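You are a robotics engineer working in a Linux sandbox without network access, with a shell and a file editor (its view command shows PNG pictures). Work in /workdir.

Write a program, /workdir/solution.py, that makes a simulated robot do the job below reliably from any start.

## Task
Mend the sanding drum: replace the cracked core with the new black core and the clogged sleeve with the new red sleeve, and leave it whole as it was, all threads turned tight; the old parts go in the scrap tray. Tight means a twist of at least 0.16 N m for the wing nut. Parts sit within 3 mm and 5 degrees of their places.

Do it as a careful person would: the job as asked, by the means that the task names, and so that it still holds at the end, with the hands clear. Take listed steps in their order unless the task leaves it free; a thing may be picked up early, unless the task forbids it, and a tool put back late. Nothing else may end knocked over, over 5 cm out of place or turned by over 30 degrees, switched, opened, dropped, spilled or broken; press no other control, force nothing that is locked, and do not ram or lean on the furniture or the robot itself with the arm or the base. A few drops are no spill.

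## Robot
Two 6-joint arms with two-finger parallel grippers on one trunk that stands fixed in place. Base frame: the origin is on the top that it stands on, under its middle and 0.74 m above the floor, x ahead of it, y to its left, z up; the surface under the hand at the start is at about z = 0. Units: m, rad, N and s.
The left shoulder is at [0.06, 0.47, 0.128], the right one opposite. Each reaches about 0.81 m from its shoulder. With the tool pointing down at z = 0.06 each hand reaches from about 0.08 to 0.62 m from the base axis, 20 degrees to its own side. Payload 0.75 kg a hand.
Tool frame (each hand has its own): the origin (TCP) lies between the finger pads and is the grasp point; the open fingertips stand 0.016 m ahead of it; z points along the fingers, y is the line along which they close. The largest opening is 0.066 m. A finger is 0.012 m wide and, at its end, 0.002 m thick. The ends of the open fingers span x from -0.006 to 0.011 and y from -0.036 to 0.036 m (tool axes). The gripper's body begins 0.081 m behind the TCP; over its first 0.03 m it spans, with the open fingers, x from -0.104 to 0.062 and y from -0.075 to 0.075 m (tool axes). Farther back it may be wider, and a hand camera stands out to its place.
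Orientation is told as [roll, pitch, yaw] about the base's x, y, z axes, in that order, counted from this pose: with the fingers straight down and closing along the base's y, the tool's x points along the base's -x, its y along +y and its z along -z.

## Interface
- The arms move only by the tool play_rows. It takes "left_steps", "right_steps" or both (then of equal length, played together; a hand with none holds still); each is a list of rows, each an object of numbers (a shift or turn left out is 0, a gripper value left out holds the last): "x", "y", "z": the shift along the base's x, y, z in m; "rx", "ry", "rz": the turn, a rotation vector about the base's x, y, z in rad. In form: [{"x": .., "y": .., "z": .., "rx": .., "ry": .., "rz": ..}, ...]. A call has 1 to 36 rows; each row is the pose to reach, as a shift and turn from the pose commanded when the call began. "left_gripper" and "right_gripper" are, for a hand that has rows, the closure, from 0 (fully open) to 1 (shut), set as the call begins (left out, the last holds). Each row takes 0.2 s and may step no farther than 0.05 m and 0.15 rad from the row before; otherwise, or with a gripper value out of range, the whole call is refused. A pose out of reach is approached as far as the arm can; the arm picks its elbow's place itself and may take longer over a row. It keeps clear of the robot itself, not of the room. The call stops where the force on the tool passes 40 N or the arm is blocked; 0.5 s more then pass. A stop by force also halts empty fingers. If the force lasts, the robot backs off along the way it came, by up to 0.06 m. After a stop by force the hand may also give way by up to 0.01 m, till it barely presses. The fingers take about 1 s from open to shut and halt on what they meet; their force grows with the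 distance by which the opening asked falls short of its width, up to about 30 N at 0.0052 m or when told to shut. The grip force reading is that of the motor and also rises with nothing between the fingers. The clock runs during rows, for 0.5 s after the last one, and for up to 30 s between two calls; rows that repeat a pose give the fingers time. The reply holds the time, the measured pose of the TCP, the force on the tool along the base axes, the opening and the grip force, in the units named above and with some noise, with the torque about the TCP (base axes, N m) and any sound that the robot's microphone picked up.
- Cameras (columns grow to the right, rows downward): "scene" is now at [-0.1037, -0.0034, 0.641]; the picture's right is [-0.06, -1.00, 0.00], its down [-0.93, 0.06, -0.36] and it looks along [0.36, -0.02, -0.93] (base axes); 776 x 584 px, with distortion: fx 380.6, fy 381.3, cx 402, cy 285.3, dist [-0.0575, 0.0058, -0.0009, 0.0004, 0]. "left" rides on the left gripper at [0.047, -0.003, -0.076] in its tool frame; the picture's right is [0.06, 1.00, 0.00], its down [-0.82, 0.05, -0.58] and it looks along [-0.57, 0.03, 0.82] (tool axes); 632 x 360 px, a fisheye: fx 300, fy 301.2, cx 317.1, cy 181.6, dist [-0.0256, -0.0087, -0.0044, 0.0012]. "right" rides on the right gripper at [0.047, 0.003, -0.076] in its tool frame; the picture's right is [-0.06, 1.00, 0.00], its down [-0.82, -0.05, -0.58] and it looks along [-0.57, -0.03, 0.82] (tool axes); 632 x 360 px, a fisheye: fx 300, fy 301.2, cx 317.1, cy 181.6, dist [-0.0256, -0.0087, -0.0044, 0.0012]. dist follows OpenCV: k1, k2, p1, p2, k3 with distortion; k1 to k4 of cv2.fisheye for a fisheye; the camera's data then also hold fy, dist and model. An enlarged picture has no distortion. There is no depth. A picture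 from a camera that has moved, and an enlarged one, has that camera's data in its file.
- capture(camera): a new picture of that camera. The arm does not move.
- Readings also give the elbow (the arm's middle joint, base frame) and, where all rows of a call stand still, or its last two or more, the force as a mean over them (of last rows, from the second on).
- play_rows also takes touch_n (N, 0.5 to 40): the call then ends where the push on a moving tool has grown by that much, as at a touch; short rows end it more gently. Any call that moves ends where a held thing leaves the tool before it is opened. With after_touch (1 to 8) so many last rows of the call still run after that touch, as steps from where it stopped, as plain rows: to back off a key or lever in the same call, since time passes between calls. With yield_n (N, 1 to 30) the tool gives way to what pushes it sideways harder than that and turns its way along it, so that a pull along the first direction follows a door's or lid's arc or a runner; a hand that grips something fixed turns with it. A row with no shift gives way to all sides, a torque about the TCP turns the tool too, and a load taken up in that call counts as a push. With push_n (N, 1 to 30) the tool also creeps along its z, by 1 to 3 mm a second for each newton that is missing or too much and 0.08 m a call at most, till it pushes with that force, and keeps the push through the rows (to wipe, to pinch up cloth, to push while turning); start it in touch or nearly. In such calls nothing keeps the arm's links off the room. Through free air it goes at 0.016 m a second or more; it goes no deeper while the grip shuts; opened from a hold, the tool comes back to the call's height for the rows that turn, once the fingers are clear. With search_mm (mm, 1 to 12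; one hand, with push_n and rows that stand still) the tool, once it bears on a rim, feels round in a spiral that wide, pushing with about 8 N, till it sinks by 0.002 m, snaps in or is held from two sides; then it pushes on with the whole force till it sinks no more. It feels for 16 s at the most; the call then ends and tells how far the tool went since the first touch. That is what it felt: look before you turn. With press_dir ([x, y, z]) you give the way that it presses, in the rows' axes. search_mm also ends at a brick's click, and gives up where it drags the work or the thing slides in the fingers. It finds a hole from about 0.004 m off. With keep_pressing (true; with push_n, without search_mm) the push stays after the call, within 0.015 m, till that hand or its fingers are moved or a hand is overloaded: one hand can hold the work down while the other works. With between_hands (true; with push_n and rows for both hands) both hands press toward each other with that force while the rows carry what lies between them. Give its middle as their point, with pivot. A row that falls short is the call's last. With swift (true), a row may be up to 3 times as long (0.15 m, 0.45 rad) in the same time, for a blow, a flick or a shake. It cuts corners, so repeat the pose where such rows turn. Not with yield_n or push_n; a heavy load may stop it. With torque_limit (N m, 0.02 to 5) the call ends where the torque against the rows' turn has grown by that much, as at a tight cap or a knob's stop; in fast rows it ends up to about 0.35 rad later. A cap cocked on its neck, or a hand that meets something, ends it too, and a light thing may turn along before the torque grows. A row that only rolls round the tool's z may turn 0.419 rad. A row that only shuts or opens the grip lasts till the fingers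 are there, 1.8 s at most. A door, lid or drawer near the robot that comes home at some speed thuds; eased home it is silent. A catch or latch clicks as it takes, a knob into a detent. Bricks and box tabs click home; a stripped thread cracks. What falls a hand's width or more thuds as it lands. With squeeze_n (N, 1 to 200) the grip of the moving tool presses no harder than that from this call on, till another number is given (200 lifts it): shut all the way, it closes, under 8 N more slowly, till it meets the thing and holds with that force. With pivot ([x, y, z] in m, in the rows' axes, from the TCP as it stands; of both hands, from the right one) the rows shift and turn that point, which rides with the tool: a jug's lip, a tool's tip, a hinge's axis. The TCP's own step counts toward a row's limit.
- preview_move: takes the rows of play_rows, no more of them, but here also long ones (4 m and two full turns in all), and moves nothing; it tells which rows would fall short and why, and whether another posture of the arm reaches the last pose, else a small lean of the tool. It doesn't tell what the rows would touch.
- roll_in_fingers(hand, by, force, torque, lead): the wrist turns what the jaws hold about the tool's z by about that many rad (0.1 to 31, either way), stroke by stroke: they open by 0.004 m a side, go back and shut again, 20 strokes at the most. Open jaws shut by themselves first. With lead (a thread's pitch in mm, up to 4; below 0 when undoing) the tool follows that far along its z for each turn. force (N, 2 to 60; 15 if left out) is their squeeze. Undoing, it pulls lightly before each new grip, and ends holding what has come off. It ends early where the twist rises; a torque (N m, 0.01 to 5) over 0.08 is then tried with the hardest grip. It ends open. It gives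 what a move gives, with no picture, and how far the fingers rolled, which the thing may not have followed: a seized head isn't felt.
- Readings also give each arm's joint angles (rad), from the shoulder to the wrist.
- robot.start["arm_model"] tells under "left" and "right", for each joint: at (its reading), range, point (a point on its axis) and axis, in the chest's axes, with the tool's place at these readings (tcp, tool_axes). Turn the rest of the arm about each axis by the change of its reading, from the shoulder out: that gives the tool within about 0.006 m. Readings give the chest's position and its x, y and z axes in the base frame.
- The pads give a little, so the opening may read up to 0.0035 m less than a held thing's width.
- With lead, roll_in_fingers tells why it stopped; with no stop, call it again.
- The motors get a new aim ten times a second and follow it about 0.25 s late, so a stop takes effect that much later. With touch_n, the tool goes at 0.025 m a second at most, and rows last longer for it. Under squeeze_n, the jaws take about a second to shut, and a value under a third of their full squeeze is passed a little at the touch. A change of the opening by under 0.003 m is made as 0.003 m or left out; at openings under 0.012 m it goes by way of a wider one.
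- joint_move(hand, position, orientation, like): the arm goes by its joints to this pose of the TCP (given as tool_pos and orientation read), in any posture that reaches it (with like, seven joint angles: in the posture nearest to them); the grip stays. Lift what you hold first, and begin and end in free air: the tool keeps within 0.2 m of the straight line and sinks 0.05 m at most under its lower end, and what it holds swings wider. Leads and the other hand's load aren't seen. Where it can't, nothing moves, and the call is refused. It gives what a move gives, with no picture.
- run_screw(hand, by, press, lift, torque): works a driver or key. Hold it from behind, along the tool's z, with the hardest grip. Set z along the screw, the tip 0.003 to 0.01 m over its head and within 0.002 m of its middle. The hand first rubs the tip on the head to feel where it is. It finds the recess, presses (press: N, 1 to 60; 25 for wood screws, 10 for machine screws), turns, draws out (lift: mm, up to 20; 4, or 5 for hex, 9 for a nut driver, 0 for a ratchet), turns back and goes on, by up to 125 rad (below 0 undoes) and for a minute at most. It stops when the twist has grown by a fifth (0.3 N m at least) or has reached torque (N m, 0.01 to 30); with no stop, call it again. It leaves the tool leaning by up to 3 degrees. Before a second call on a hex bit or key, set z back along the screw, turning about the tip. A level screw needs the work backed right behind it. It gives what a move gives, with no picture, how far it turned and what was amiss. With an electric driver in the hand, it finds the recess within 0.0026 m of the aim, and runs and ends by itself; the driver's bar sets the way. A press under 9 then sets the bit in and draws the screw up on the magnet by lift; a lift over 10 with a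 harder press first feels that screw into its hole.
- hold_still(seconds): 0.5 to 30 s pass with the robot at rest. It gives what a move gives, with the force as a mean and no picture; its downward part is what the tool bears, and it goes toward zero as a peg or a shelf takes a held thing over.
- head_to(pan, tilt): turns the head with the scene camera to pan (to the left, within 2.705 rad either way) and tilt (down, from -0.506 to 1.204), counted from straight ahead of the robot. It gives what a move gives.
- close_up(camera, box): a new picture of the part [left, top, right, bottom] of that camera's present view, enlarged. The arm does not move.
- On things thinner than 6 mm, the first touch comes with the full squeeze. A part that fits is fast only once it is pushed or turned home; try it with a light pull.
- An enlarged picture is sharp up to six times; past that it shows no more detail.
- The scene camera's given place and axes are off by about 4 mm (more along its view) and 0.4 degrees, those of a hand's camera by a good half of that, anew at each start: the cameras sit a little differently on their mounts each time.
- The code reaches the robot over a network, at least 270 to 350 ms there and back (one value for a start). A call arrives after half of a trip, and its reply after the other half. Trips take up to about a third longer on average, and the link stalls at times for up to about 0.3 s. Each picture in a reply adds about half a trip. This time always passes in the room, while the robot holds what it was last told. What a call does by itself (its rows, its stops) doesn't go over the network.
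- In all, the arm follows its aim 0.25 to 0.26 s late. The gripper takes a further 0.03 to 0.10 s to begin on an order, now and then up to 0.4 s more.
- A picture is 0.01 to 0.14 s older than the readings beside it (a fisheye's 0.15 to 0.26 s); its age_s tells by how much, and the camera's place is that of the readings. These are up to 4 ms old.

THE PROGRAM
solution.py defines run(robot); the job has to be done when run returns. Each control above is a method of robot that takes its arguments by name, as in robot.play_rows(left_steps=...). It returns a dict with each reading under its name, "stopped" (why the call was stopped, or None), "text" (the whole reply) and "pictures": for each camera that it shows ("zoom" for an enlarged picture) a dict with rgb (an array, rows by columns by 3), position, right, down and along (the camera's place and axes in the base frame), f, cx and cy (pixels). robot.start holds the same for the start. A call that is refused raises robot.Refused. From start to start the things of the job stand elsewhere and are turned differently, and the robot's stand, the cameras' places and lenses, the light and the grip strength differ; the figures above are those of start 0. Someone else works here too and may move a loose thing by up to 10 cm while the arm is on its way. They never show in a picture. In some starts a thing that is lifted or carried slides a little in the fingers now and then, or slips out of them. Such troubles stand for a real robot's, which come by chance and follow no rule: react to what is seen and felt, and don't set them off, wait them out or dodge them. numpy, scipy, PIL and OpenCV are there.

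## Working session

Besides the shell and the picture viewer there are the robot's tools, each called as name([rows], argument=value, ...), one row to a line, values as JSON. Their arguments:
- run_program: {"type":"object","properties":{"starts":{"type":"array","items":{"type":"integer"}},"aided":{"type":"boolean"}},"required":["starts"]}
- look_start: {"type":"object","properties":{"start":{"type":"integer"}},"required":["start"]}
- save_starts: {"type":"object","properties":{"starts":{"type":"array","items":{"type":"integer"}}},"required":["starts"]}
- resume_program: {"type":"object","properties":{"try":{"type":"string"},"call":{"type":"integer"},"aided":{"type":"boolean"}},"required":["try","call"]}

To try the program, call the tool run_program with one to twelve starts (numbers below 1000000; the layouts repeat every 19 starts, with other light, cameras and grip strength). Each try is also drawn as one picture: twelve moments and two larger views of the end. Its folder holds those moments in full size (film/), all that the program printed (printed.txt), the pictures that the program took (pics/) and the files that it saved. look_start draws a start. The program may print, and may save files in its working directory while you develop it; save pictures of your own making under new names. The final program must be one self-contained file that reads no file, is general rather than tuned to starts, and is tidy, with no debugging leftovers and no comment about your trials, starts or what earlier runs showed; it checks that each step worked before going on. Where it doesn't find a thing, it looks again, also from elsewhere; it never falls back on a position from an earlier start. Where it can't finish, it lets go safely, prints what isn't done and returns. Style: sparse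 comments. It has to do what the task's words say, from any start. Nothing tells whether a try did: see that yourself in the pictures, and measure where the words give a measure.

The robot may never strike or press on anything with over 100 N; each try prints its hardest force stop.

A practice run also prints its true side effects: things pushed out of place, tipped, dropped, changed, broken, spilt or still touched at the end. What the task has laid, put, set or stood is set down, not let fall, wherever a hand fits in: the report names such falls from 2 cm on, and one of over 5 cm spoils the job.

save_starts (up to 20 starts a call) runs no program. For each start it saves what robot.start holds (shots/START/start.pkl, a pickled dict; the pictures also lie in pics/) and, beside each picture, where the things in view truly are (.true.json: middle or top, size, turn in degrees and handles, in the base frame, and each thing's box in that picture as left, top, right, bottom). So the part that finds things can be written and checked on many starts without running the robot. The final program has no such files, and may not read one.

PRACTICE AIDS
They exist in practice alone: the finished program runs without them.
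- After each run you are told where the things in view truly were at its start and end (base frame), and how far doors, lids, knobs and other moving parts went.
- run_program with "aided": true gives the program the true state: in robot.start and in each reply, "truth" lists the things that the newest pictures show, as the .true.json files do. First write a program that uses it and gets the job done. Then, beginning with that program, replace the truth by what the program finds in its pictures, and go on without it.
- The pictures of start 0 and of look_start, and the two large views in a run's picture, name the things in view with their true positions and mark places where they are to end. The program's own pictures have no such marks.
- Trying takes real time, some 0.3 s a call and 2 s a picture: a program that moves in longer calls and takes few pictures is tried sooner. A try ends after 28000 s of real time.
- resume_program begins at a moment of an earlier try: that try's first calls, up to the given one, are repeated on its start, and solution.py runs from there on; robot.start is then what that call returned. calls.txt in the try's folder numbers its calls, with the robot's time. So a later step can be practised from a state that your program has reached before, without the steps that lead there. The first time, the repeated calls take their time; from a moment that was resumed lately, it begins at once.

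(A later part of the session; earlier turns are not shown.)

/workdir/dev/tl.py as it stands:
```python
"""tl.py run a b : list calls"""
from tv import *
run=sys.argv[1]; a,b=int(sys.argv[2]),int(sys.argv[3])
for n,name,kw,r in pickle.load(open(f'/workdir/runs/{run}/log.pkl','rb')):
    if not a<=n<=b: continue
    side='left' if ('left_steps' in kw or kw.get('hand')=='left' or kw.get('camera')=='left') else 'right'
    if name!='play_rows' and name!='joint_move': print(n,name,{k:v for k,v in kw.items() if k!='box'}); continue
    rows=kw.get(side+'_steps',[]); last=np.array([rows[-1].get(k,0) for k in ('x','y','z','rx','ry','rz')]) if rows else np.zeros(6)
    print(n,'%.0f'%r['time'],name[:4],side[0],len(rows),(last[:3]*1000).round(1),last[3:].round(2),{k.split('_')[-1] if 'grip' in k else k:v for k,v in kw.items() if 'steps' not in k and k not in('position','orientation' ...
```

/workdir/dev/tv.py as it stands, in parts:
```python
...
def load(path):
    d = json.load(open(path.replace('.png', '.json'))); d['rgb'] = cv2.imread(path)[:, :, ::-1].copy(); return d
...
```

```bash
cd /workdir/dev; grep -v "fit see_nut" ../runs/019_start1/trace.txt | sed -n '/STEP loosen/,$p' | cut -c1-190
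```

```text
29 56s STEP loosen 15
32 66s     fit see_stand q0.90 [301.3  90.   -0.1] r[-0.1 -0.1 -0. ] d [-0.3 -0.3 -0.3]
32 66s   see_stand l [298.7  88.   -0. ] r[ 0.   0.  -0.4] off [-5.  2. -2. 18.  6.  9.] nut z135.9 yaw 90  wing nut [300  90 149] y-90.0 t0
40 80s   settle miss [-0.4 -0.5  1. ] l [298.3  87.5 161. ] F[ 2.6 -3.9  2.5] w0.0659 
70 184s   loosen wing nut [300  90 158] y4.0 t0
70 184s STEP carry wing nut bench
70 184s   plan left yaw 0.01 tilt 0.00
73 189s     fit see_stand q1.00 [300.2  89.2  -0.1] r[ 0.2 -0.3 -0.4] d [ 1.5  1.2 -0.1]
73 189s   see_stand l [299.4  88.3  -0.1] r[ 0.   0.  -0.2] off [-6.  3. -4. 19.  6. 12.] nut z145.0 yaw 3  wing nut [300  90 158] y4.0 t0
80 203s   settle miss [-0.   0.2 -1. ] l [299.2  85.1 170.4] F[-5.6  9.  -4.2] w0.0659 
82 208s   pick l [299.3  87.8 180.5] r[ -0.2  -0.4 -86.8] F[-2.8  5.7 -4.5] w0.0475 wing nut [300  90 193] y4.0 t0
88 220s   release l [169.6  91.1  -3.8] r[  0.1   0.  -73.9] F[ 0.7 -2.7  4.6] w0.0456 wing nut [171  93  12] y16.0 t1
90 226s   carry wing nut [171  93  12] y16.0 t0
90 226s STEP carry washer bench
90 226s   plan left yaw -1.01 tilt 0.00
92 228s     fit see_stand q0.92 [299.   87.    0.2] r[-0.2 -0.  -0.3] d [-0.4 -1.3  0.3]
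92 228s   see_stand l [298.9  87.6   0.1] r[ 0.   0.  -0.3] off [-5.  3. -4. 19.  6. 12.] nut z145.0 yaw 3  
98 238s   settle miss [-0.1  0.   0.2] l [300.3  85.1 143.9] F[-5.8  9.  -3.2] w0.0659 
100 242s   pick l [299.   87.2 185.4] r[ -0.1  -0.2 -57.8] F[-3.   5.3 -5.9] w0.0505 washer [300  89 191] y-90.0 t1
106 254s   release l [331.4 229.3  -1.4] r[  0.   -0.1 -41.4] F[-0.3  0.9  9.7] w0.0505 washer [331 232   6] y-75.0 t0
108 260s   carry washer [331 232   6] y-75.0 t0
108 260s STEP carry clogged sleeve tray
108 260s   plan right yaw 1.16 tilt 0.50
111 270s     fit see_stand q0.76 [298.9  82.3  -2.2] r[-0.2  0.4 -1.1] d [-1.8  0.1 -2.3]
111 270s   see_stand r [300.   84.3  -1.4] r[ 0.   0.  -0.4] off [  4.   6. -12. -39.  45. -65.] nut z145.0 yaw 3  
118 283s   settle miss [0.1 0.2 0.3] r [299.4  82.9 106.2] F[ 1.   1.8 -1.9] w0.0659 
120 288s   pick r [301.3  83.3 169.1] r[-0.6  0.3 66.3] F[ -5.6 -13.6  -4.5] w0.0508 clogged sleeve [300  90 196] y-90.0 t0
128 304s   release r [ 166.1 -187.6    1.5] r[ 0.5 -0.4 83.6] F[ 0.5 -1.3  5.4] w0.0510 clogged sleeve [ 169 -184   29] y-73.0 t0
130 309s   carry clogged sleeve [ 169 -184   29] y-73.0 t0
130 309s STEP carry cracked core tray
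130 309s   plan right yaw 1.16 tilt 0.50
132 313s     fit see_stand q0.67 [300.2  83.6  -1. ] r[ 0.  -0.4 -1. ] d [ 0.2 -0.7  0.4]
132 313s   see_stand r [299.7  84.   -0.8] r[ 0.   0.  -1.4] off [  5.   8. -16. -40.  48. -56.] nut z145.0 yaw 2  
139 325s   settle miss [-0.3 -0.6  0.1] r [298.8  81.8 106.6] F[ 5.  12.8 -1.2] w0.0659 
141 331s   pick r [298.8  84.2 167.6] r[-0.3  0.4 66.7] F[ -5.1 -13.6  -5.8] w0.0451 cracked core [299  91 194] y-91.0 t0
148 345s   release r [ 163.8 -255.7    2.8] r[ 0.3 -0.6 64.2] F[-0.8 -0.7  9.7] w0.0451 cracked core [ 167 -252   29] y-94.0 t0
150 350s   carry cracked core [ 167 -252   29] y-94.0 t0
150 350s STEP carry black core stand
150 350s   plan left yaw -2.76 tilt 0.50
153 361s     fit see_part q0.88 [195.3 391.8   0.7] r[-0.   0.1 -0.7] d [-0.7 -1.6  0.7]
155 363s     fit see_part q0.86 [195.8 391.5   0.5] r[-0.   0.1 -0.6] d [ 0.6 -0.3 -0.1]
155 363s   see_part black core [197 394  25] y142.0 t0
162 374s   settle miss [-0.4  0.1  0.2] l [197.  392.2  33. ] F[ 1.8 -0.3  0.9] w0.0659 
164 382s   pick l [196.9 391.4 172.4] r[   0.3    0.4 -158.1] F[-0.6  0.2 -6.2] w0.0435 black core [198 394 197] y143.0 t0
166 386s     fit see_held q0.65 [303.6  78.1 172.7] r[ -2.1  -3.8 -57.7] d [-0.5 -0.8 -1.2]
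166 386s   see_held l [303.6  78.1 172.7] r[ -2.1  -3.8 -57.7] F[-2.9  4.7 -4.6] w0.0435 black core [303  82 199] y-117.0 t1
166 386s     fit thread_on q1.00 [298.9  87.6  -0.3] r[-0.2 -0.  -0.3] d [-0.   0.  -0.4]
171 394s   settle miss [ 0.4 -0.2 -0.2] l [299.4  87.8 159.5] r[  0.   -0.4 -57.9] F[  6.2 -10.    1.3] w0.0435 black core [300  90 186] y-117.0 t3
178 406s   release l [299.8  87.3  72.8] r[ -0.3  -0.5 -57.7] F[-0.9  0.2  7.8] w0.0456 black core [300  90  99] y-117.0 t1
180 411s   carry black core [300  90  99] y-117.0 t0
180 411s STEP carry red sleeve stand
180 411s   plan left yaw -0.93 tilt 0.00
182 415s     fit see_part q0.90 [211.3 266.4   0.6] r[-0.5 -0.   0. ] d [-1.  -1.2  0.6]
184 417s     fit see_part q0.80 [211.5 266.2   0.7] r[-0.6 -0.   0.4] d [ 0.2 -0.2  0.1]
184 417s   see_part red sleeve [212 269  25] y114.0 t0
190 426s   settle miss [0.3 0.6 0.5] l [213.6 264.4  33.2] F[-2.4  3.3  0.2] w0.0659 
192 434s   pick l [210.3 265.9 172.9] r[ -0.2   0.2 -53.1] F[-0.2 -0.2 -3.8] w0.0500 red sleeve [211 269 196] y114.0 t0
194 437s     fit see_held q0.91 [312.5  66.4 174.9] r[ -0.2   0.8 -58.1] d [ 0.3 -0.3 -0.8]
194 437s   see_held l [312.5  66.4 174.9] r[ -0.2   0.8 -58.1] F[-6.8 11.4 -5.8] w0.0500 red sleeve [313  69 201] y109.0 t0
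194 437s     fit thread_on q1.00 [298.9  87.8  -0.1] r[-0.1 -0.1 -0.3] d [ 0.1 -0.3  0.1]
196 442s   settle miss [-0.6 -0.2 -0.5] l [298.   87.8 129.4] r[ -0.1   0.2 -57.8] F[ 2.5 -4.1  1.2] w0.0500 red sleeve [299  91 155] y110.0 t0
200 449s   release l [299.1  87.4  73. ] r[ -0.4  -0.1 -57.7] F[ 1.7 -2.9  6. ] w0.0497 red sleeve [300  91  99] y110.0 t1
202 453s   carry red sleeve [300  91  99] y110.0 t0
202 453s STEP carry washer stand
202 453s   plan left yaw -0.73 tilt 0.00
204 456s     fit see_part q0.96 [330.  229.9  -0.2] r[  0.   -0.  -41.6] d [ 0.  -0.1 -0.2]
206 459s     fit see_part q0.98 [330.2 230.2  -0.3] r[  0.   -0.1 -42.9] d [ 0.1  0.3 -0.1]
206 459s   see_part washer [331 232   6] y-75.0 t0
212 468s   settle miss [0.9 0.2 0.6] l [333.3 228.4  19.8] F[-0.4  1.5 -1.7] w0.0659 
214 476s   pick l [329.4 230.  183.9] r[ -0.1   0.5 -41.4] F[-0.1  0.  -5.5] w0.0500 washer [330 232 190] y-79.0 t0
216 478s     fit see_held q1.00 [312.3  64.3 180.8] r[ -0.6  -0.8 -57.8] d [ 0.  -0.2 -0.9]
216 478s   see_held l [312.3  64.3 180.8] r[ -0.6  -0.8 -57.8] F[ 4.  -5.8  4.2] w0.0500 washer [313  67 188] y-95.0 t1
216 478s     fit thread_on q1.00 [298.9  88.3  -1.5] r[-0.   0.  -0.4] d [ 0.3  0.2 -1.4]
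220 485s   settle miss [ 0.2 -0.2 -0.5] l [299.3  88.1 158. ] r[  0.   -0.  -57.9] F[-0.9  0.8 -5. ] w0.0500 washer [300  90 165] y-95.0 t0
223 490s   release l [299.7  87.7 121. ] r[ -0.4  -0.4 -57.8] F[ 2.5 -4.3 10.4] w0.0497 washer [300  90 130] y-97.0 t0
225 495s   carry washer [300  90 130] y-97.0 t0
225 495s STEP carry wing nut stand
225 495s   plan left yaw -1.29 tilt 0.00
227 498s     fit see_part q0.87 [169.9  90.6   0.5] r[  0.1   0.1 -73.5] d [-0.1  0.6  0.5]
229 500s     fit see_part q0.78 [170.   90.6   0.5] r[  0.1   0.1 -73.3] d [ 0.1 -0.   0.1]
229 500s   see_part wing nut [171  93  12] y16.0 t0
235 510s   settle miss [-0.3 -0.  -0.3] l [170.6  87.7  26.7] F[-1.6  3.5 -2.4] w0.0656 
237 518s   pick l [169.8  91.8 176.4] r[ -0.    0.3 -73.3] F[ 0.6  0.2 -4.9] w0.0475 wing nut [170  93 188] y17.0 t0
239 520s     fit see_held q0.80 [312.9  65.2 174.5] r[  0.2   0.4 -58. ] d [-0.8 -0.6 -1. ]
239 520s   see_held l [312.9  65.2 174.5] r[  0.2   0.4 -58. ] F[ 5.6 -9.1  4.2] w0.0475 wing nut [314  67 188] y32.0 t1
239 520s     fit thread_on q0.99 [299.1  87.5  -1.1] r[-0.2  0.1 -0.4] d [ 0.  -0.8  0.4]
243 527s   settle miss [ 0.1 -0.3 -1. ] l [299.3  87.8 157.9] r[  0.    0.2 -57.7] F[  6.4 -12.4   2.5] w0.0475 wing nut [301  90 171] y32.0 t1
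245 530s   release l [299.1  87.3 144.2] r[ -0.2  -0.  -57.8] F[ 2.5 -5.1  8.7] w0.0475 wing nut [300  90 158] y32.0 t0
247 534s   carry wing nut [300  90 158] y32.0 t0
247 534s STEP tighten
249 536s     fit see_stand q0.85 [299.1  87.5   0. ] r[-0.3  0.1 -0.3] d [-0.2 -0.5  1.1]
249 536s   see_stand l [299.2  88.3   0. ] r[ 0.   0.  -0.3] off [-5.  3. -4. 19.  7. 11.] nut z145.2 yaw 33  wing nut [300  90 158] y32.0 t0
255 549s   settle miss [ 0.2 -0.  -0.7] l [299.4  88.2 159.4] F[-6.   9.2 -3.3] w0.0656 
280 651s    STOP stopped in row 8 (left hand): the torque grew by the amount asked; the commanded pose is now the measured one
287 660s   tighten wing nut [300  90 149] y31.0 t0
```

View /workdir/runs/019_start1/film.png

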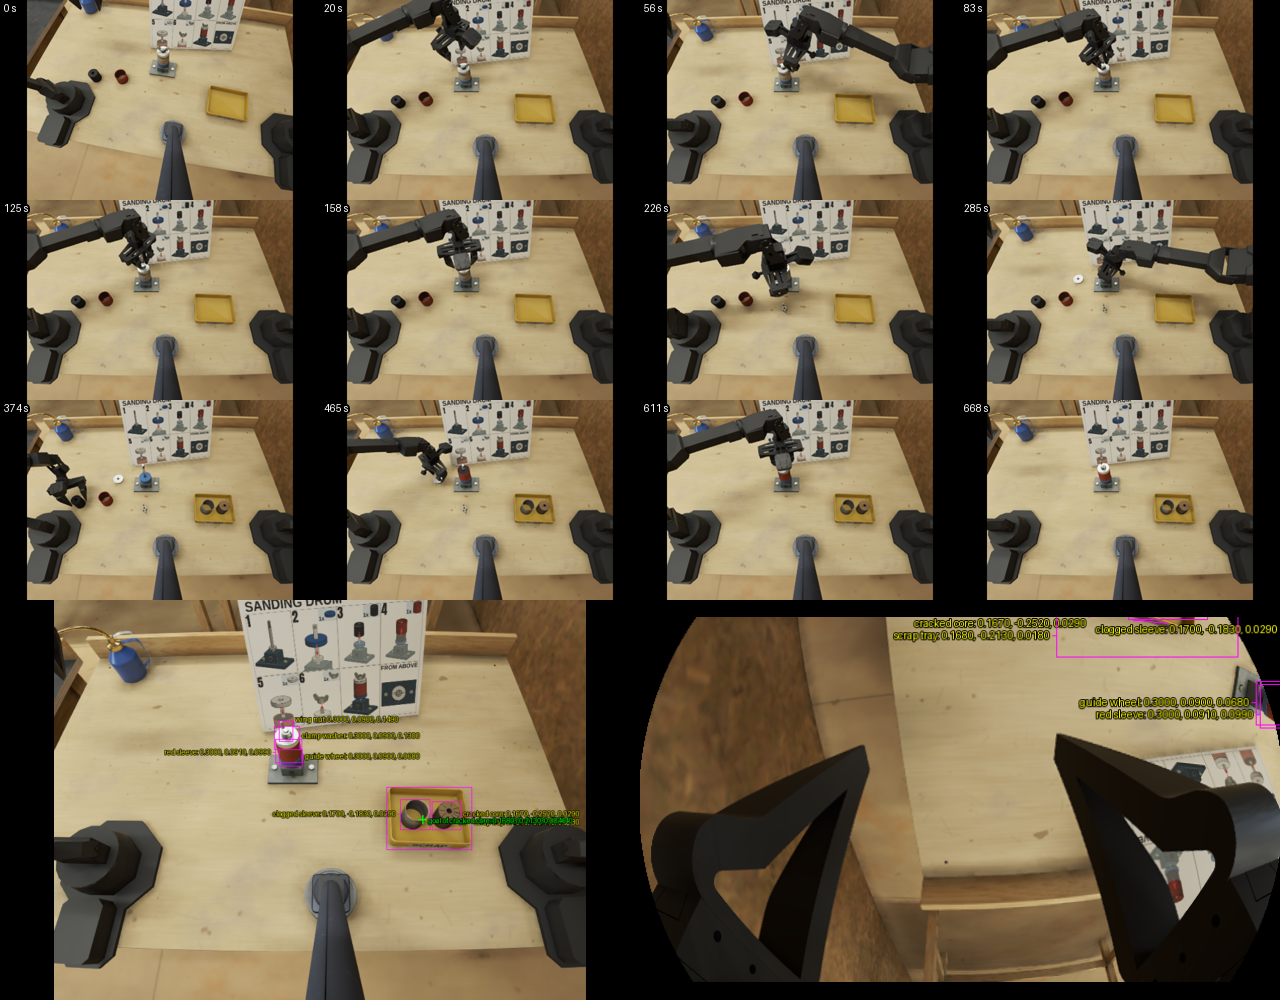

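```bash
cd /workdir/dev; python3 tl.py 019_start1 274 288 | cut -c1-200; python3 tl.py 019_start7 283 294 | cut -c1-200;  python3 tl.py 019_start10 286 298 | cut -c1-200; cat ../runs/019_start1/printed.txt; tail -5 ../runs/019_start1/calls.txt
```

```text
274 628 play l 17 [0. 0. 0.] [-0.07  0.02  2.44] {'torque_limit': 0.15, 'gripper': 0.52} -> [299.3  85.6 158.8] [-0.    0.02 -2.94] F [2.6, -5.5, 4.2] T 0.06 w 0.0327 1.0  
275 631 play l 11 [0. 0. 0.] [ 0.07 -0.02 -2.44] {'gripper': 0.0} -> [299.7  86.1 158.8] [-0.   -0.02  0.88] F [-3.0, 5.3, -2.0] T -0.02 w 0.0656 0.1  
276 636 play l 17 [0. 0. 0.] [-0.07  0.02  2.44] {'torque_limit': 0.15, 'gripper': 0.52} -> [298.8  86.1 158.1] [-0.01  0.02 -2.95] F [2.8, -5.1, 3.4] T 0.1 w 0.0321 1.4  
277 640 play l 11 [0. 0. 0.] [ 0.07 -0.02 -2.44] {'gripper': 0.0} -> [299.8  86.  158.1] [-0.01 -0.02  0.88] F [1.6, -1.8, 0.7] T 0.03 w 0.0659 0.1  
278 644 play l 17 [0. 0. 0.] [-0.07  0.02  2.44] {'torque_limit': 0.15, 'gripper': 0.52} -> [298.5  85.4 158.1] [-0.01  0.02 -2.95] F [2.3, -4.0, 2.3] T 0.07 w 0.0324 1.5  
279 648 play l 11 [0. 0. 0.] [ 0.07 -0.02 -2.44] {'gripper': 0.0} -> [300.2  86.5 158.3] [-0.   -0.02  0.88] F [-3.1, 4.3, -1.6] T 0.02 w 0.0659 0.1  
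280 651 play l 17 [0. 0. 0.] [-0.07  0.02  2.44] {'torque_limit': 0.15, 'gripper': 0.52} -> [300.3  86.7 158.4] [ 0.01 -0.01 -0.3 ] F [-1.5, 2.0, -1.5] T 0.02 w 0.0321 0.0 stopped in row 8 (left hand)
281 652 play l 2 [0. 0. 0.] [ 0.    0.   -0.05] {} -> [300.3  86.7 158.4] [ 0.02 -0.01 -0.34] F [1.2, -1.5, -0.1] T 0.0 w 0.0321 0.1  
282 654 play l 2 [0. 0. 0.] [ 0.    0.   -0.05] {} -> [300.3  86.7 158.4] [ 0.02 -0.01 -0.39] F [0.9, -0.5, 0.4] T -0.02 w 0.0321 0.1  
283 655 play l 2 [0. 0. 0.] [ 0.    0.   -0.05] {} -> [300.3  86.7 158.4] [ 0.02 -0.01 -0.44] F [-0.1, 0.4, -1.2] T -0.01 w 0.0321 0.4  
284 656 play l 2 [0. 0. 0.] [ 0.    0.   -0.05] {} -> [300.3  86.7 158.4] [ 0.02 -0.01 -0.45] F [-2.4, 3.2, -2.3] T 0.25 w 0.0321 1.1  
285 658 play l 2 [0. 0. 0.] [ 0.    0.   -0.05] {} -> [300.3  86.7 158.4] [ 0.01 -0.01 -0.46] F [-0.8, -1.8, -0.1] T 0.66 w 0.0321 0.7  
286 659 play l 2 [0. 0. 0.] [-0.  -0.   0.3] {} -> [301.   87.3 158.3] [ 0.02 -0.01 -0.24] F [-2.1, 3.4, -1.7] T 0.03 w 0.0321 0.1  
287 660 play l 1 [0. 0. 0.] [0. 0. 0.] {'squeeze_n': 200, 'gripper': 0.0} -> [300.8  87.1 158.4] [ 0.02 -0.01 -0.23] F [-1.0, 2.2, -1.4] T -0.05 w 0.0659 0.1  
288 662 play l 5 [ 0.4 -0.4 59.4] [-0.02 -0.02  0.01] {} -> [300.6  86.  211.9] [ 0.   -0.02 -0.22] F [-2.4, 3.1, -5.3] T -0.01 w 0.0659 0.1  
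283 643 play l 11 [0. 0. 0.] [ 0.03 -0.13 -2.44] {'gripper': 0.0} -> [246.8  86.9 164. ] [-0.03  0.02  0.78] F [-2.2, 2.3, -1.2] T 0.05 w 0.066 0.1  
284 647 play l 17 [0. 0. 0.] [-0.03  0.13  2.44] {'torque_limit': 0.15, 'gripper': 0.52} -> [245.9  86.9 163.1] [ 0.03  0.   -3.05] F [2.0, -3.0, 1.7] T 0.02 w 0.0323 0.2  
285 651 play l 11 [0. 0. 0.] [ 0.03 -0.13 -2.44] {'gripper': 0.0} -> [247.9  87.2 164.7] [-0.03  0.02  0.78] F [-0.1, -1.9, 0.4] T 0.0 w 0.066 0.0  
286 654 play l 17 [0. 0. 0.] [-0.03  0.13  2.44] {'torque_limit': 0.15, 'gripper': 0.52} -> [249.2  86.7 164.6] [-0.03 -0.02 -0.4 ] F [-0.6, -0.5, 0.2] T 0.0 w 0.032 0.0 stopped in row 8 (left hand): 
287 655 play l 2 [0. 0. 0.] [ 0.   -0.   -0.05] {} -> [249.2  86.7 164.7] [-0.03 -0.02 -0.45] F [-0.3, 0.6, -1.4] T 0.01 w 0.032 0.1  
288 656 play l 2 [0. 0. 0.] [ 0.   -0.   -0.05] {} -> [249.2  86.7 164.7] [-0.03 -0.02 -0.5 ] F [0.7, -1.6, -0.1] T -0.01 w 0.032 0.1  
289 658 play l 2 [0. 0. 0.] [ 0.   -0.   -0.05] {} -> [249.5  86.7 164.7] [-0.03 -0.03 -0.53] F [0.4, -1.2, -1.6] T 0.16 w 0.0324 1.3  
290 659 play l 2 [0. 0. 0.] [ 0.   -0.   -0.05] {} -> [249.5  86.7 164.7] [-0.03 -0.03 -0.56] F [-0.7, 0.3, -1.9] T 0.32 w 0.0326 1.5  
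291 660 play l 2 [0. 0. 0.] [ 0.   -0.   -0.05] {} -> [249.6  86.6 164.7] [-0.03 -0.03 -0.6 ] F [-1.3, -0.1, -2.0] T 0.42 w 0.0328 3.0  
292 662 play l 2 [0. 0. 0.] [-0.    0.01  0.3 ] {} -> [249.7  86.6 164.7] [-0.04 -0.02 -0.36] F [-0.1, 0.4, -0.4] T 0.04 w 0.032 0.0  
293 663 play l 1 [0. 0. 0.] [0. 0. 0.] {'squeeze_n': 200, 'gripper': 0.0} -> [249.7  86.6 164.7] [-0.04 -0.02 -0.35] F [1.4, -1.6, 0.5] T 0.0 w 0.066 0.0  
294 665 play l 4 [-0.5 -1.  58.5] [-0.04 -0.01  0.  ] {} -> [249.8  85.4 213.2] [-0.05 -0.03 -0.35] F [1.1, -1.2, -4.3] T -0.02 w 0.066 0.1  
286 682 play l 17 [0. 0. 0.] [0.06 0.07 2.44] {'torque_limit': 0.15, 'gripper': 0.52} -> [298.5  45.6 168.5] [ 0.   -0.04 -3.  ] F [1.1, -3.2, 3.2] T 0.06 w 0.0325 0.7  
287 686 play l 11 [0. 0. 0.] [-0.06 -0.07 -2.44] {'gripper': 0.0} -> [300.1  45.  168.5] [0.02 0.03 0.83] F [2.4, -5.2, 2.8] T -0.01 w 0.0659 0.0  
288 691 play l 17 [0. 0. 0.] [0.06 0.07 2.44] {'torque_limit': 0.15, 'gripper': 0.52} -> [298.3  45.4 168.8] [ 0.   -0.04 -2.99] F [-1.6, 1.9, -0.3] T 0.04 w 0.0325 1.3  
289 694 play l 11 [0. 0. 0.] [-0.06 -0.07 -2.44] {'gripper': 0.0} -> [298.9  44.9 168.5] [0.02 0.03 0.83] F [2.4, -4.6, 2.0] T -0.04 w 0.0659 0.0  
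290 698 play l 17 [0. 0. 0.] [0.06 0.07 2.44] {'torque_limit': 0.15, 'gripper': 0.52} -> [299.7  42.6 168.7] [-0.04 -0.01 -1.14] F [-2.6, 3.3, -2.2] T 0.04 w 0.0319 0.0 stopped in row 11 (left hand): 
291 699 play l 2 [0. 0. 0.] [-0.   -0.   -0.05] {} -> [300.   41.8 168.6] [-0.04 -0.01 -1.18] F [2.8, -3.2, 1.9] T 0.03 w 0.0319 0.1  
292 700 play l 2 [0. 0. 0.] [-0.   -0.   -0.05] {} -> [300.1  42.1 168.5] [-0.04 -0.01 -1.23] F [-1.2, 1.1, -1.7] T 0.02 w 0.0319 0.1  
293 702 play l 2 [0. 0. 0.] [-0.   -0.   -0.05] {} -> [299.9  42.5 168.6] [-0.04 -0.01 -1.27] F [-3.5, 3.7, -2.2] T 0.01 w 0.0319 0.1  
294 703 play l 2 [0. 0. 0.] [-0.   -0.   -0.05] {} -> [299.7  42.4 168.7] [-0.04 -0.02 -1.3 ] F [-2.4, 0.3, 0.9] T 0.28 w 0.0319 0.3  
295 705 play l 2 [0. 0. 0.] [-0.   -0.   -0.05] {} -> [299.6  42.5 168.7] [-0.04 -0.02 -1.33] F [2.7, -4.7, 4.0] T 0.42 w 0.0321 0.5  
296 706 play l 2 [0. 0. 0.] [0.01 0.01 0.3 ] {} -> [300.4  43.4 168.6] [-0.04 -0.   -1.09] F [-1.3, 3.3, -2.3] T -0.02 w 0.0319 0.0  
297 708 play l 1 [0. 0. 0.] [0. 0. 0.] {'squeeze_n': 200, 'gripper': 0.0} -> [301.   43.9 169.4] [-0.04 -0.   -1.08] F [-4.5, 8.7, -2.6] T -0.03 w 0.0659 0.1  
298 709 play l 4 [ 1.4 -0.1 44.2] [-0.01 -0.01  0.  ] {} -> [301.5  42.6 213.9] [-0.04 -0.02 -1.08] F [-5.6, 10.1, -5.8] T 0.06 w 0.0659 0.2  
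286 658.7 s play_rows
287 660.4 s play_rows
288 662.3 s play_rows
289 663.4 s joint_move
290 667.5 s play_rows
```

```bash
cd /workdir/dev; for s in 7 10; do grep -v "fit see_nut" ../runs/019_start$s/trace.txt | sed -n '/STEP loosen/,$p' | grep -v "settle\|carry\| see_stand [lr]"| cut -c1-170; done; grep -v "fit see_nut" ../runs/019_start0/trace.txt | sed -n '/STEP carry clog/,$p' | cut -c1-170
```

```text
29 55s STEP loosen 15
33 66s     fit see_stand q0.95 [253.9  94.6  -0.2] r[0.  0.1 0.8] d [0.2 0.1 0.2]
70 182s   loosen wing nut [250  90 158] y3.0 t0
70 182s   plan left yaw 0.01 tilt 0.00
73 187s     fit see_stand q0.95 [250.8  93.    0.1] r[-0.2 -0.2  0.4] d [-0.4 -0.5  0.3]
82 205s   pick l [249.4  92.2 174. ] r[ -0.2   0.2 -87.7] F[-0.6  1.2 -4.6] w0.0473 wing nut [249  89 186] y2.0 t0
88 217s   release l [131.5  87.9  -3.4] r[  0.1  -0.2 -65.1] F[ 0.3 -0.2  2.7] w0.0450 wing nut [129  85  14] y25.0 t2
90 222s   plan left yaw -1.10 tilt 0.00
92 225s     fit see_stand q0.95 [250.6  93.8  -0.4] r[0.1 0.1 0.2] d [ 0.2  0.2 -0.5]
100 240s   pick l [251.4  93.9 179.4] r[  0.4   0.2 -62.4] F[-0.1  1.8 -4.4] w0.0503 washer [250  91 186] y-90.0 t1
106 251s   release l [129.8 189.3  -1.3] r[ -0.2  -0.4 -90.4] F[-0.6  2.2  9.8] w0.0504 washer [129 186   6] y-118.0 t0
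108 257s   plan right yaw 1.24 tilt 0.35
111 268s     fit see_stand q0.70 [252.9  91.7  -0.8] r[ 1.2 -0.1 -0.5] d [ 0.   2.4 -1.4]
124 292s   pick r [247.9  90.4 164.1] r[-0.6  0.7 71.4] F[ -4.1 -15.2  -5.2] w0.0506 clogged sleeve [250  92 190] y-89.0 t1
131 305s   release r [ 134.  -154.8    1.6] r[ 0.4 -0.4 62.8] F[ 0.5 -0.1  9.4] w0.0506 clogged sleeve [ 133 -158   29] y-99.0 t0
133 309s   plan right yaw 1.24 tilt 0.35
135 314s     fit see_stand q0.93 [248.6  92.6   1. ] r[ 2.  -0.3 -0.1] d [0.1 2.9 1.8]
146 334s   pick r [246.6  88.3 164.8] r[-0.   0.2 71.3] F[ -4.7 -13.4  -7.3] w0.0442 cracked core [250  91 189] y-91.0 t0
153 348s   release r [  98.8 -218.2    5.3] r[ 0.9 -0.6 67.4] F[-2.5 -4.4 15.2] w0.0443 cracked core [  99 -220   29] y-95.0 t0
155 353s   plan left yaw -0.72 tilt 0.00
158 360s     fit see_part q1.00 [318.3 337.2  -1.2] r[-0.   0.2 -1.3] d [-6.9  0.6 -1.2]
160 362s     fit see_part q1.00 [318.4 337.2  -0.6] r[-0.   0.1  0.3] d [0.1 0.1 0.6]
160 362s   see_part black core [321 333  25] y-32.0 t0
168 380s   pick l [320.1 336.4 175.4] r[ -0.1   0.2 -41.3] F[ 1.7 -1.3 -4.9] w0.0430 black core [322 333 202] y-32.0 t0
170 383s     fit see_held q0.57 [261.8  71.2 172.3] r[ -0.  -0. -63.] d [ 0.8 -0.7 -0.6]
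170 383s   see_held l [261.8  71.2 172.3] r[ -0.  -0. -63.] F[-4.8  9.4 -5.2] w0.0430 black core [259  69 199] y-54.0 t0
170 383s     fit thread_on q0.95 [251.1  93.2  -0.4] r[-0.   0.   0.1] d [ 0.2 -0.3 -0.1]
181 403s   release l [251.9  92.4  72.5] r[ -0.    0.1 -63.1] F[ 0.4 -1.2 10.9] w0.0449 black core [250  89  99] y-54.0 t0
183 408s   plan left yaw -1.16 tilt 0.00
185 411s     fit see_part q0.86 [225.5 254.   -0.4] r[-0.4  0.2 -0.6] d [-4.9  1.2 -0.4]
187 413s     fit see_part q0.80 [225.6 254.3   0.2] r[-0.5  0.2  1.5] d [0.1 0.2 0.5]
187 413s   see_part red sleeve [227 250  25] y-161.0 t0
195 430s   pick l [225.6 254.2 172.1] r[ -0.1  -0.  -66.6] F[ 0.9 -0.5 -5.6] w0.0503 red sleeve [226 252 198] y-162.0 t0
197 434s     fit see_held q0.84 [265.2  70.8 176. ] r[  0.2   0.3 -63.2] d [-0.1 -0.3 -0.2]
197 434s   see_held l [265.2  70.8 176. ] r[  0.2   0.3 -63.2] F[-3.9  9.  -4.1] w0.0503 red sleeve [263  68 201] y-158.0 t0
197 434s     fit thread_on q1.00 [251.2  92.9  -0.7] r[0.1 0.1 0. ] d [ 0.  -0.4 -0.3]
205 448s   release l [251.6  92.8  73.6] r[ -0.1  -0.4 -62.8] F[-0.4  0.5  9.3] w0.0503 red sleeve [250  90  99] y-158.0 t0
207 453s   plan left yaw -1.58 tilt 0.00
209 456s     fit see_part q0.96 [129.4 189.4  -1. ] r[  0.1   0.1 -90.1] d [-0.6 -0.6 -1. ]
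211 459s     fit see_part q0.94 [129.6 189.4  -0.6] r[  0.1   0.1 -90.1] d [ 0.2 -0.   0.4]
211 459s   see_part washer [129 186   6] y-118.0 t0
219 477s   pick l [129.6 189.7 184.6] r[ -0.1   0.1 -90.1] F[-0.1 -0.3 -5.5] w0.0503 washer [128 188 192] y-118.0 t0
221 480s     fit see_held q0.98 [260.   68.  179.1] r[ -0.5  -0.4 -63.3] d [-1.3 -0.3 -0. ]
221 480s   see_held l [260.   68.  179.1] r[ -0.5  -0.4 -63.3] F[ 1.8 -4.2  4. ] w0.0503 washer [258  65 186] y-91.0 t0
221 480s     fit thread_on q1.00 [251.3  93.1  -1. ] r[-0.1  0.1 -0. ] d [-0.1  0.3 -0.3]
229 493s   release l [252.   92.5 121.2] r[ -0.2  -0.5 -62.9] F[ 1.9 -2.2 11. ] w0.0504 washer [250  89 130] y-90.0 t0
231 498s   plan left yaw -1.14 tilt 0.00
233 501s     fit see_part q0.85 [130.5  88.   -0.2] r[  0.1   0.1 -64.8] d [ 0.5 -2.  -0.2]
235 503s     fit see_part q0.79 [130.6  87.8   0.3] r[  0.1   0.1 -65.4] d [ 0.1 -0.2  0.5]
235 503s   see_part wing nut [129  84  12] y25.0 t0
244 522s   pick l [129.3  86.7 178.5] r[ -0.2  -0.  -65.6] F[-0.3  0.9 -5. ] w0.0475 wing nut [128  85 191] y24.0 t0
246 524s     fit see_held q0.79 [263.7  69.  174.1] r[  0.8   1.3 -62.2] d [ 0.4  0.4 -0.5]
246 524s   see_held l [263.7  69.  174.1] r[  0.8   1.3 -62.2] F[ 1.5 -3.3  3.4] w0.0475 wing nut [262  65 187] y27.0 t0
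246 524s     fit thread_on q0.97 [251.3  93.   -0.2] r[ 0.   0.2 -0. ] d [-0.3 -0.2  0.8]
251 533s   release l [251.9  92.7 143.5] r[ -0.2  -0.1 -63.1] F[-1.   0.8 11.6] w0.0476 wing nut [250  90 158] y26.0 t0
253 537s STEP tighten
255 538s     fit see_stand q0.82 [250.5  93.9  -0.2] r[0.2 0.2 0.2] d [-1.3  1.  -0.1]
286 654s    STOP stopped in row 8 (left hand): the torque grew by the amount asked; the commanded pose is now the measured one
293 663s   tighten wing nut [250  90 149] y25.0 t0
29 58s STEP loosen 15
33 69s     fit see_stand q0.97 [302.6  42.2   0.2] r[0.  0.1 0.6] d [-0.7  0.1  0. ]
69 191s   loosen wing nut [300  40 158] y1.0 t0
69 191s   plan left yaw -3.14 tilt 0.00
72 201s     fit see_stand q0.96 [302.8  41.6   0.3] r[ 0.2 -0.2  0.5] d [0.3 0.7 0.2]
81 224s   pick l [302.   40.9 173.1] r[ 0.5 -0.2 91.6] F[-6.2 11.1 -4.8] w0.0475 wing nut [300  40 186] y2.0 t0
87 240s   release l [170.1  49.8  -1.1] r[  0.1  -0.1 -75.3] F[ 0.5  1.1 10.9] w0.0477 wing nut [166  48  12] y-165.0 t0
89 245s   plan left yaw -1.81 tilt 0.00
91 248s     fit see_stand q0.98 [302.4  41.1  -0.5] r[0.1 0.  0.7] d [ 0.   0.2 -0.8]
103 268s   pick l [302.3  39.1 187.2] r[  -0.2   -0.3 -103.9] F[-5.6  9.8 -4.1] w0.0487 washer [299  39 194] y-89.0 t1
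109 280s   release l [170.2 149.5  -0.9] r[ -0.1   0.  -85.5] F[-0.6  0.9 10. ] w0.0487 washer [166 149   6] y-71.0 t0
111 286s   plan right yaw 1.13 tilt 0.20
114 296s     fit see_stand q0.92 [297.   38.8   0.4] r[ 0.4 -0.1 -0.8] d [-0.1  0.5 -0.1]
123 314s   pick r [300.3  37.3 170.7] r[-0.2  0.  64.7] F[ -6.9 -14.2  -5.7] w0.0506 clogged sleeve [301  42 195] y-90.0 t0
130 327s   release r [ 164.7 -110.8    3.7] r[ 0.3 -0.6 88.1] F[-0.9 -0.7 10.2] w0.0506 clogged sleeve [ 165 -108   29] y-66.0 t0
132 332s   plan right yaw 1.13 tilt 0.20
134 335s     fit see_stand q0.91 [300.   36.9  -0.2] r[ 0.8 -0.2 -1.1] d [ 1.2  1.1 -0.4]
143 352s   pick r [300.5  34.5 168.8] r[-0.3  0.5 64.7] F[-5.2 -9.4 -4.9] w0.0454 cracked core [301  40 194] y-90.0 t0
150 366s   release r [ 179.3 -185.2    4.1] r[ 0.5 -0.6 81.4] F[-1.2 -0.6  9. ] w0.0454 cracked core [ 179 -181   29] y-74.0 t0
152 371s   plan left yaw -0.78 tilt 0.00
155 378s     fit see_part q1.00 [250.7 284.1  -0.8] r[-0.   0.2  0.1] d [ 3.8 -0.2 -0.8]
157 381s     fit see_part q0.97 [250.7 283.8  -0.8] r[-0.   0.2  0.5] d [ 0.  -0.3 -0. ]
157 381s   see_part black core [247 283  25] y170.0 t0
165 398s   pick l [251.5 284.  169.7] r[  0.    0.4 -44.8] F[ 1.1 -0.4 -5.6] w0.0433 black core [248 283 196] y173.0 t1
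167 402s     fit see_held q0.63 [294.   13.9 176.1] r[   3.1    2.  -104.3] d [-0.8 -1.4 -1.2]
167 402s   see_held l [294.   13.9 176.1] r[   3.1    2.  -104.3] F[-6.4 14.  -6.9] w0.0433 black core [292  14 204] y114.0 t0
167 402s     fit thread_on q0.98 [301.5  40.8  -0.8] r[-0.   0.1  0.7] d [-1.   0.  -0.3]
178 422s   release l [301.6  38.4  72.1] r[  -0.3   -0.6 -104. ] F[ 3.1 -6.4 11.1] w0.0449 black core [300  40  99] y115.0 t1
180 427s   plan left yaw 1.32 tilt 0.00
182 435s     fit see_part q0.97 [297.2 158.7   0. ] r[0.1 0.  0.7] d [2.5 0.7 0. ]
184 437s     fit see_part q1.00 [297.2 159.   -0.3] r[-0.1 -0.1  0.7] d [ 0.1  0.3 -0.3]
184 437s   see_part red sleeve [294 157  25] y-171.0 t0
192 454s   pick l [297.5 157.  175.1] r[-0.6  0.  75.6] F[-0.3 -0.5 -4.4] w0.0504 red sleeve [293 156 201] y-171.0 t1
194 461s     fit see_held q0.91 [294.7  14.4 176.5] r[   1.2    1.2 -103.6] d [-0.4 -0.2  0.4]
194 461s   see_held l [294.7  14.4 176.5] r[   1.2    1.2 -103.6] F[-0.7  0.7  0.8] w0.0504 red sleeve [293  14 202] y10.0 t1
194 461s     fit thread_on q1.00 [301.2  40.8  -0.8] r[ 0.1 -0.2  0.8] d [-0.5 -0.1 -0. ]
205 480s   release l [301.1  39.1  73.4] r[  -0.2   -0.3 -103.6] F[ 2.  -3.8  8.7] w0.0506 red sleeve [299  39  99] y10.0 t0
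207 485s   plan left yaw -1.49 tilt 0.00
209 489s     fit see_part q0.97 [169.1 149.9  -0.7] r[ -0.    0.1 -84.9] d [-0.9 -0.1 -0.7]
211 491s     fit see_part q0.97 [169.  149.7  -0.6] r[  0.    0.  -85.3] d [-0.1 -0.2  0.1]
211 491s   see_part washer [166 149   6] y-71.0 t0
219 509s   pick l [168.3 149.9 184.8] r[  0.1   0.2 -85.5] F[ 0.3 -2.1 -4.9] w0.0487 washer [165 150 192] y-71.0 t0
221 513s     fit see_held q0.99 [271.2  40.3 177.9] r[  -0.    -1.  -174.8] d [-0.7  0.4  0.2]
221 513s   see_held l [271.2  40.3 177.9] r[  -0.    -1.  -174.8] F[ 4.5 -8.4  2. ] w0.0487 washer [270  39 185] y-160.0 t1
221 513s     fit thread_on q0.81 [301.3  41.6  -1.4] r[ 0.  -0.1  0.8] d [ 0.6  0.9 -0.7]
229 527s   release l [301.5  41.  123.3] r[   0.1   -0.3 -175.3] F[ 3.7 -6.5 10.3] w0.0487 washer [300  39 130] y-161.0 t0
231 532s   plan left yaw -1.31 tilt 0.00
233 537s     fit see_part q0.88 [168.6  49.4   0.3] r[  0.1   0.1 -74.9] d [-1.4 -0.6  0.3]
235 539s     fit see_part q0.79 [168.6  49.3   0.7] r[  0.1   0.1 -73.6] d [-0.1 -0.1  0.3]
235 539s   see_part wing nut [166  48  12] y-165.0 t0
245 559s   pick l [168.8  49.6 178.9] r[ -0.    0.1 -73.6] F[-1.2  4.5 -4.2] w0.0475 wing nut [166  48 190] y-165.0 t0
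247 562s     fit see_held q0.75 [294.7  16.6 176.3] r[   1.     0.1 -104.6] d [-1.  -0.2 -1.2]
247 562s   see_held l [294.7  16.6 176.3] r[   1.     0.1 -104.6] F[-0.3  0.5 -1.9] w0.0475 wing nut [293  16 189] y165.0 t1
247 562s     fit thread_on q0.99 [301.2  40.8  -0.8] r[ 0.1 -0.   0.8] d [ 0.  -0.7  0.7]
255 575s   release l [302.   40.6 145. ] r[  -0.2   -0.2 -103.6] F[ 2.  -2.6  6.9] w0.0475 wing nut [300  40 158] y166.0 t0
257 578s STEP tighten
259 581s     fit see_stand q0.89 [302.5  40.6   0.3] r[-0.   0.1  0.7] d [ 1.3 -0.   1.1]
290 698s    STOP stopped in row 11 (left hand): the torque grew by the amount asked; the commanded pose is now the measured one
297 708s   tighten wing nut [300  40 149] y164.0 t0
103 253s STEP carry clogged sleeve tray
103 253s   plan right yaw 1.53 tilt 0.00
105 258s     fit see_stand q0.95 [196.7 -11.4   0.9] r[0.3 0.3 0.9] d [-0.2  0.1  0.9]
105 258s   see_stand r [197.4 -12.1   0.7] r[0. 0. 1.] off [ -0.   3.  -0. -12.  31. -71.] nut z145.2 yaw -43  
112 269s   settle miss [0.3 0.4 1.4] r [197.8  -8.7 109.1] F[ 2.3  8.6 -1.9] w0.0658 
114 275s   pick r [197.1 -11.9 170.4] r[ 0.2  0.2 88.1] F[ -4.3 -11.5  -5. ] w0.0506 clogged sleeve [201  -9 194] y-90.0 t0
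116 279s FAIL Traceback (most recent call last):
  File "solution.py", line 958, in dev
    try: todo(job, b)
         ~~~~^^^^^^^^
  File "solution.py", line 962, in <lambda>
    dev(robot, lambda job, b: job.mend())
                              ~~~~~~~~^^
  File "solution.py", line 895, in mend
    self.carry(name, target)
    ~~~~~~~~~~^^^^^^^^^^^^^^
  File "solution.py", line 934, in g
    r = f(self, *a, **k)
  File "solution.py", line 887, in carry
    self.set_down(hand, target, tilt)
    ~~~~~~~~~~~~~^^^^^^^^^^^^^^^^^^^^
  File "solution.py", line 830, in set_down
    raise Mishap('the tray is not where it was')
<run_path>.Mishap: the tray is not where it was
```

```bash
cd /workdir/dev; python3 sf.py 4 480 019_start1:166,194,216,239 019_start7:170,111,135,158 019_start10:167,221,114,134; python3 -c "
import json;d=json.load(open('/workdir/runs/019_start1/pics/'+sorted(__import__('os').listdir('/workdir/runs/019_start1/pics'))[-2]));print({k:v for k,v in d.items() if k not in('truth',)})"
```

```text
{'position': [0.2585, 0.1501, 0.2744], 'right': [0.8216, 0.5698, 0.0176], 'down': [0.4564, -0.6758, 0.5788], 'along': [0.3418, -0.4674, -0.8153], 'f': 573.8, 'cx': 316.1, 'cy': 453.1, 'age_s': 0.218}
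```

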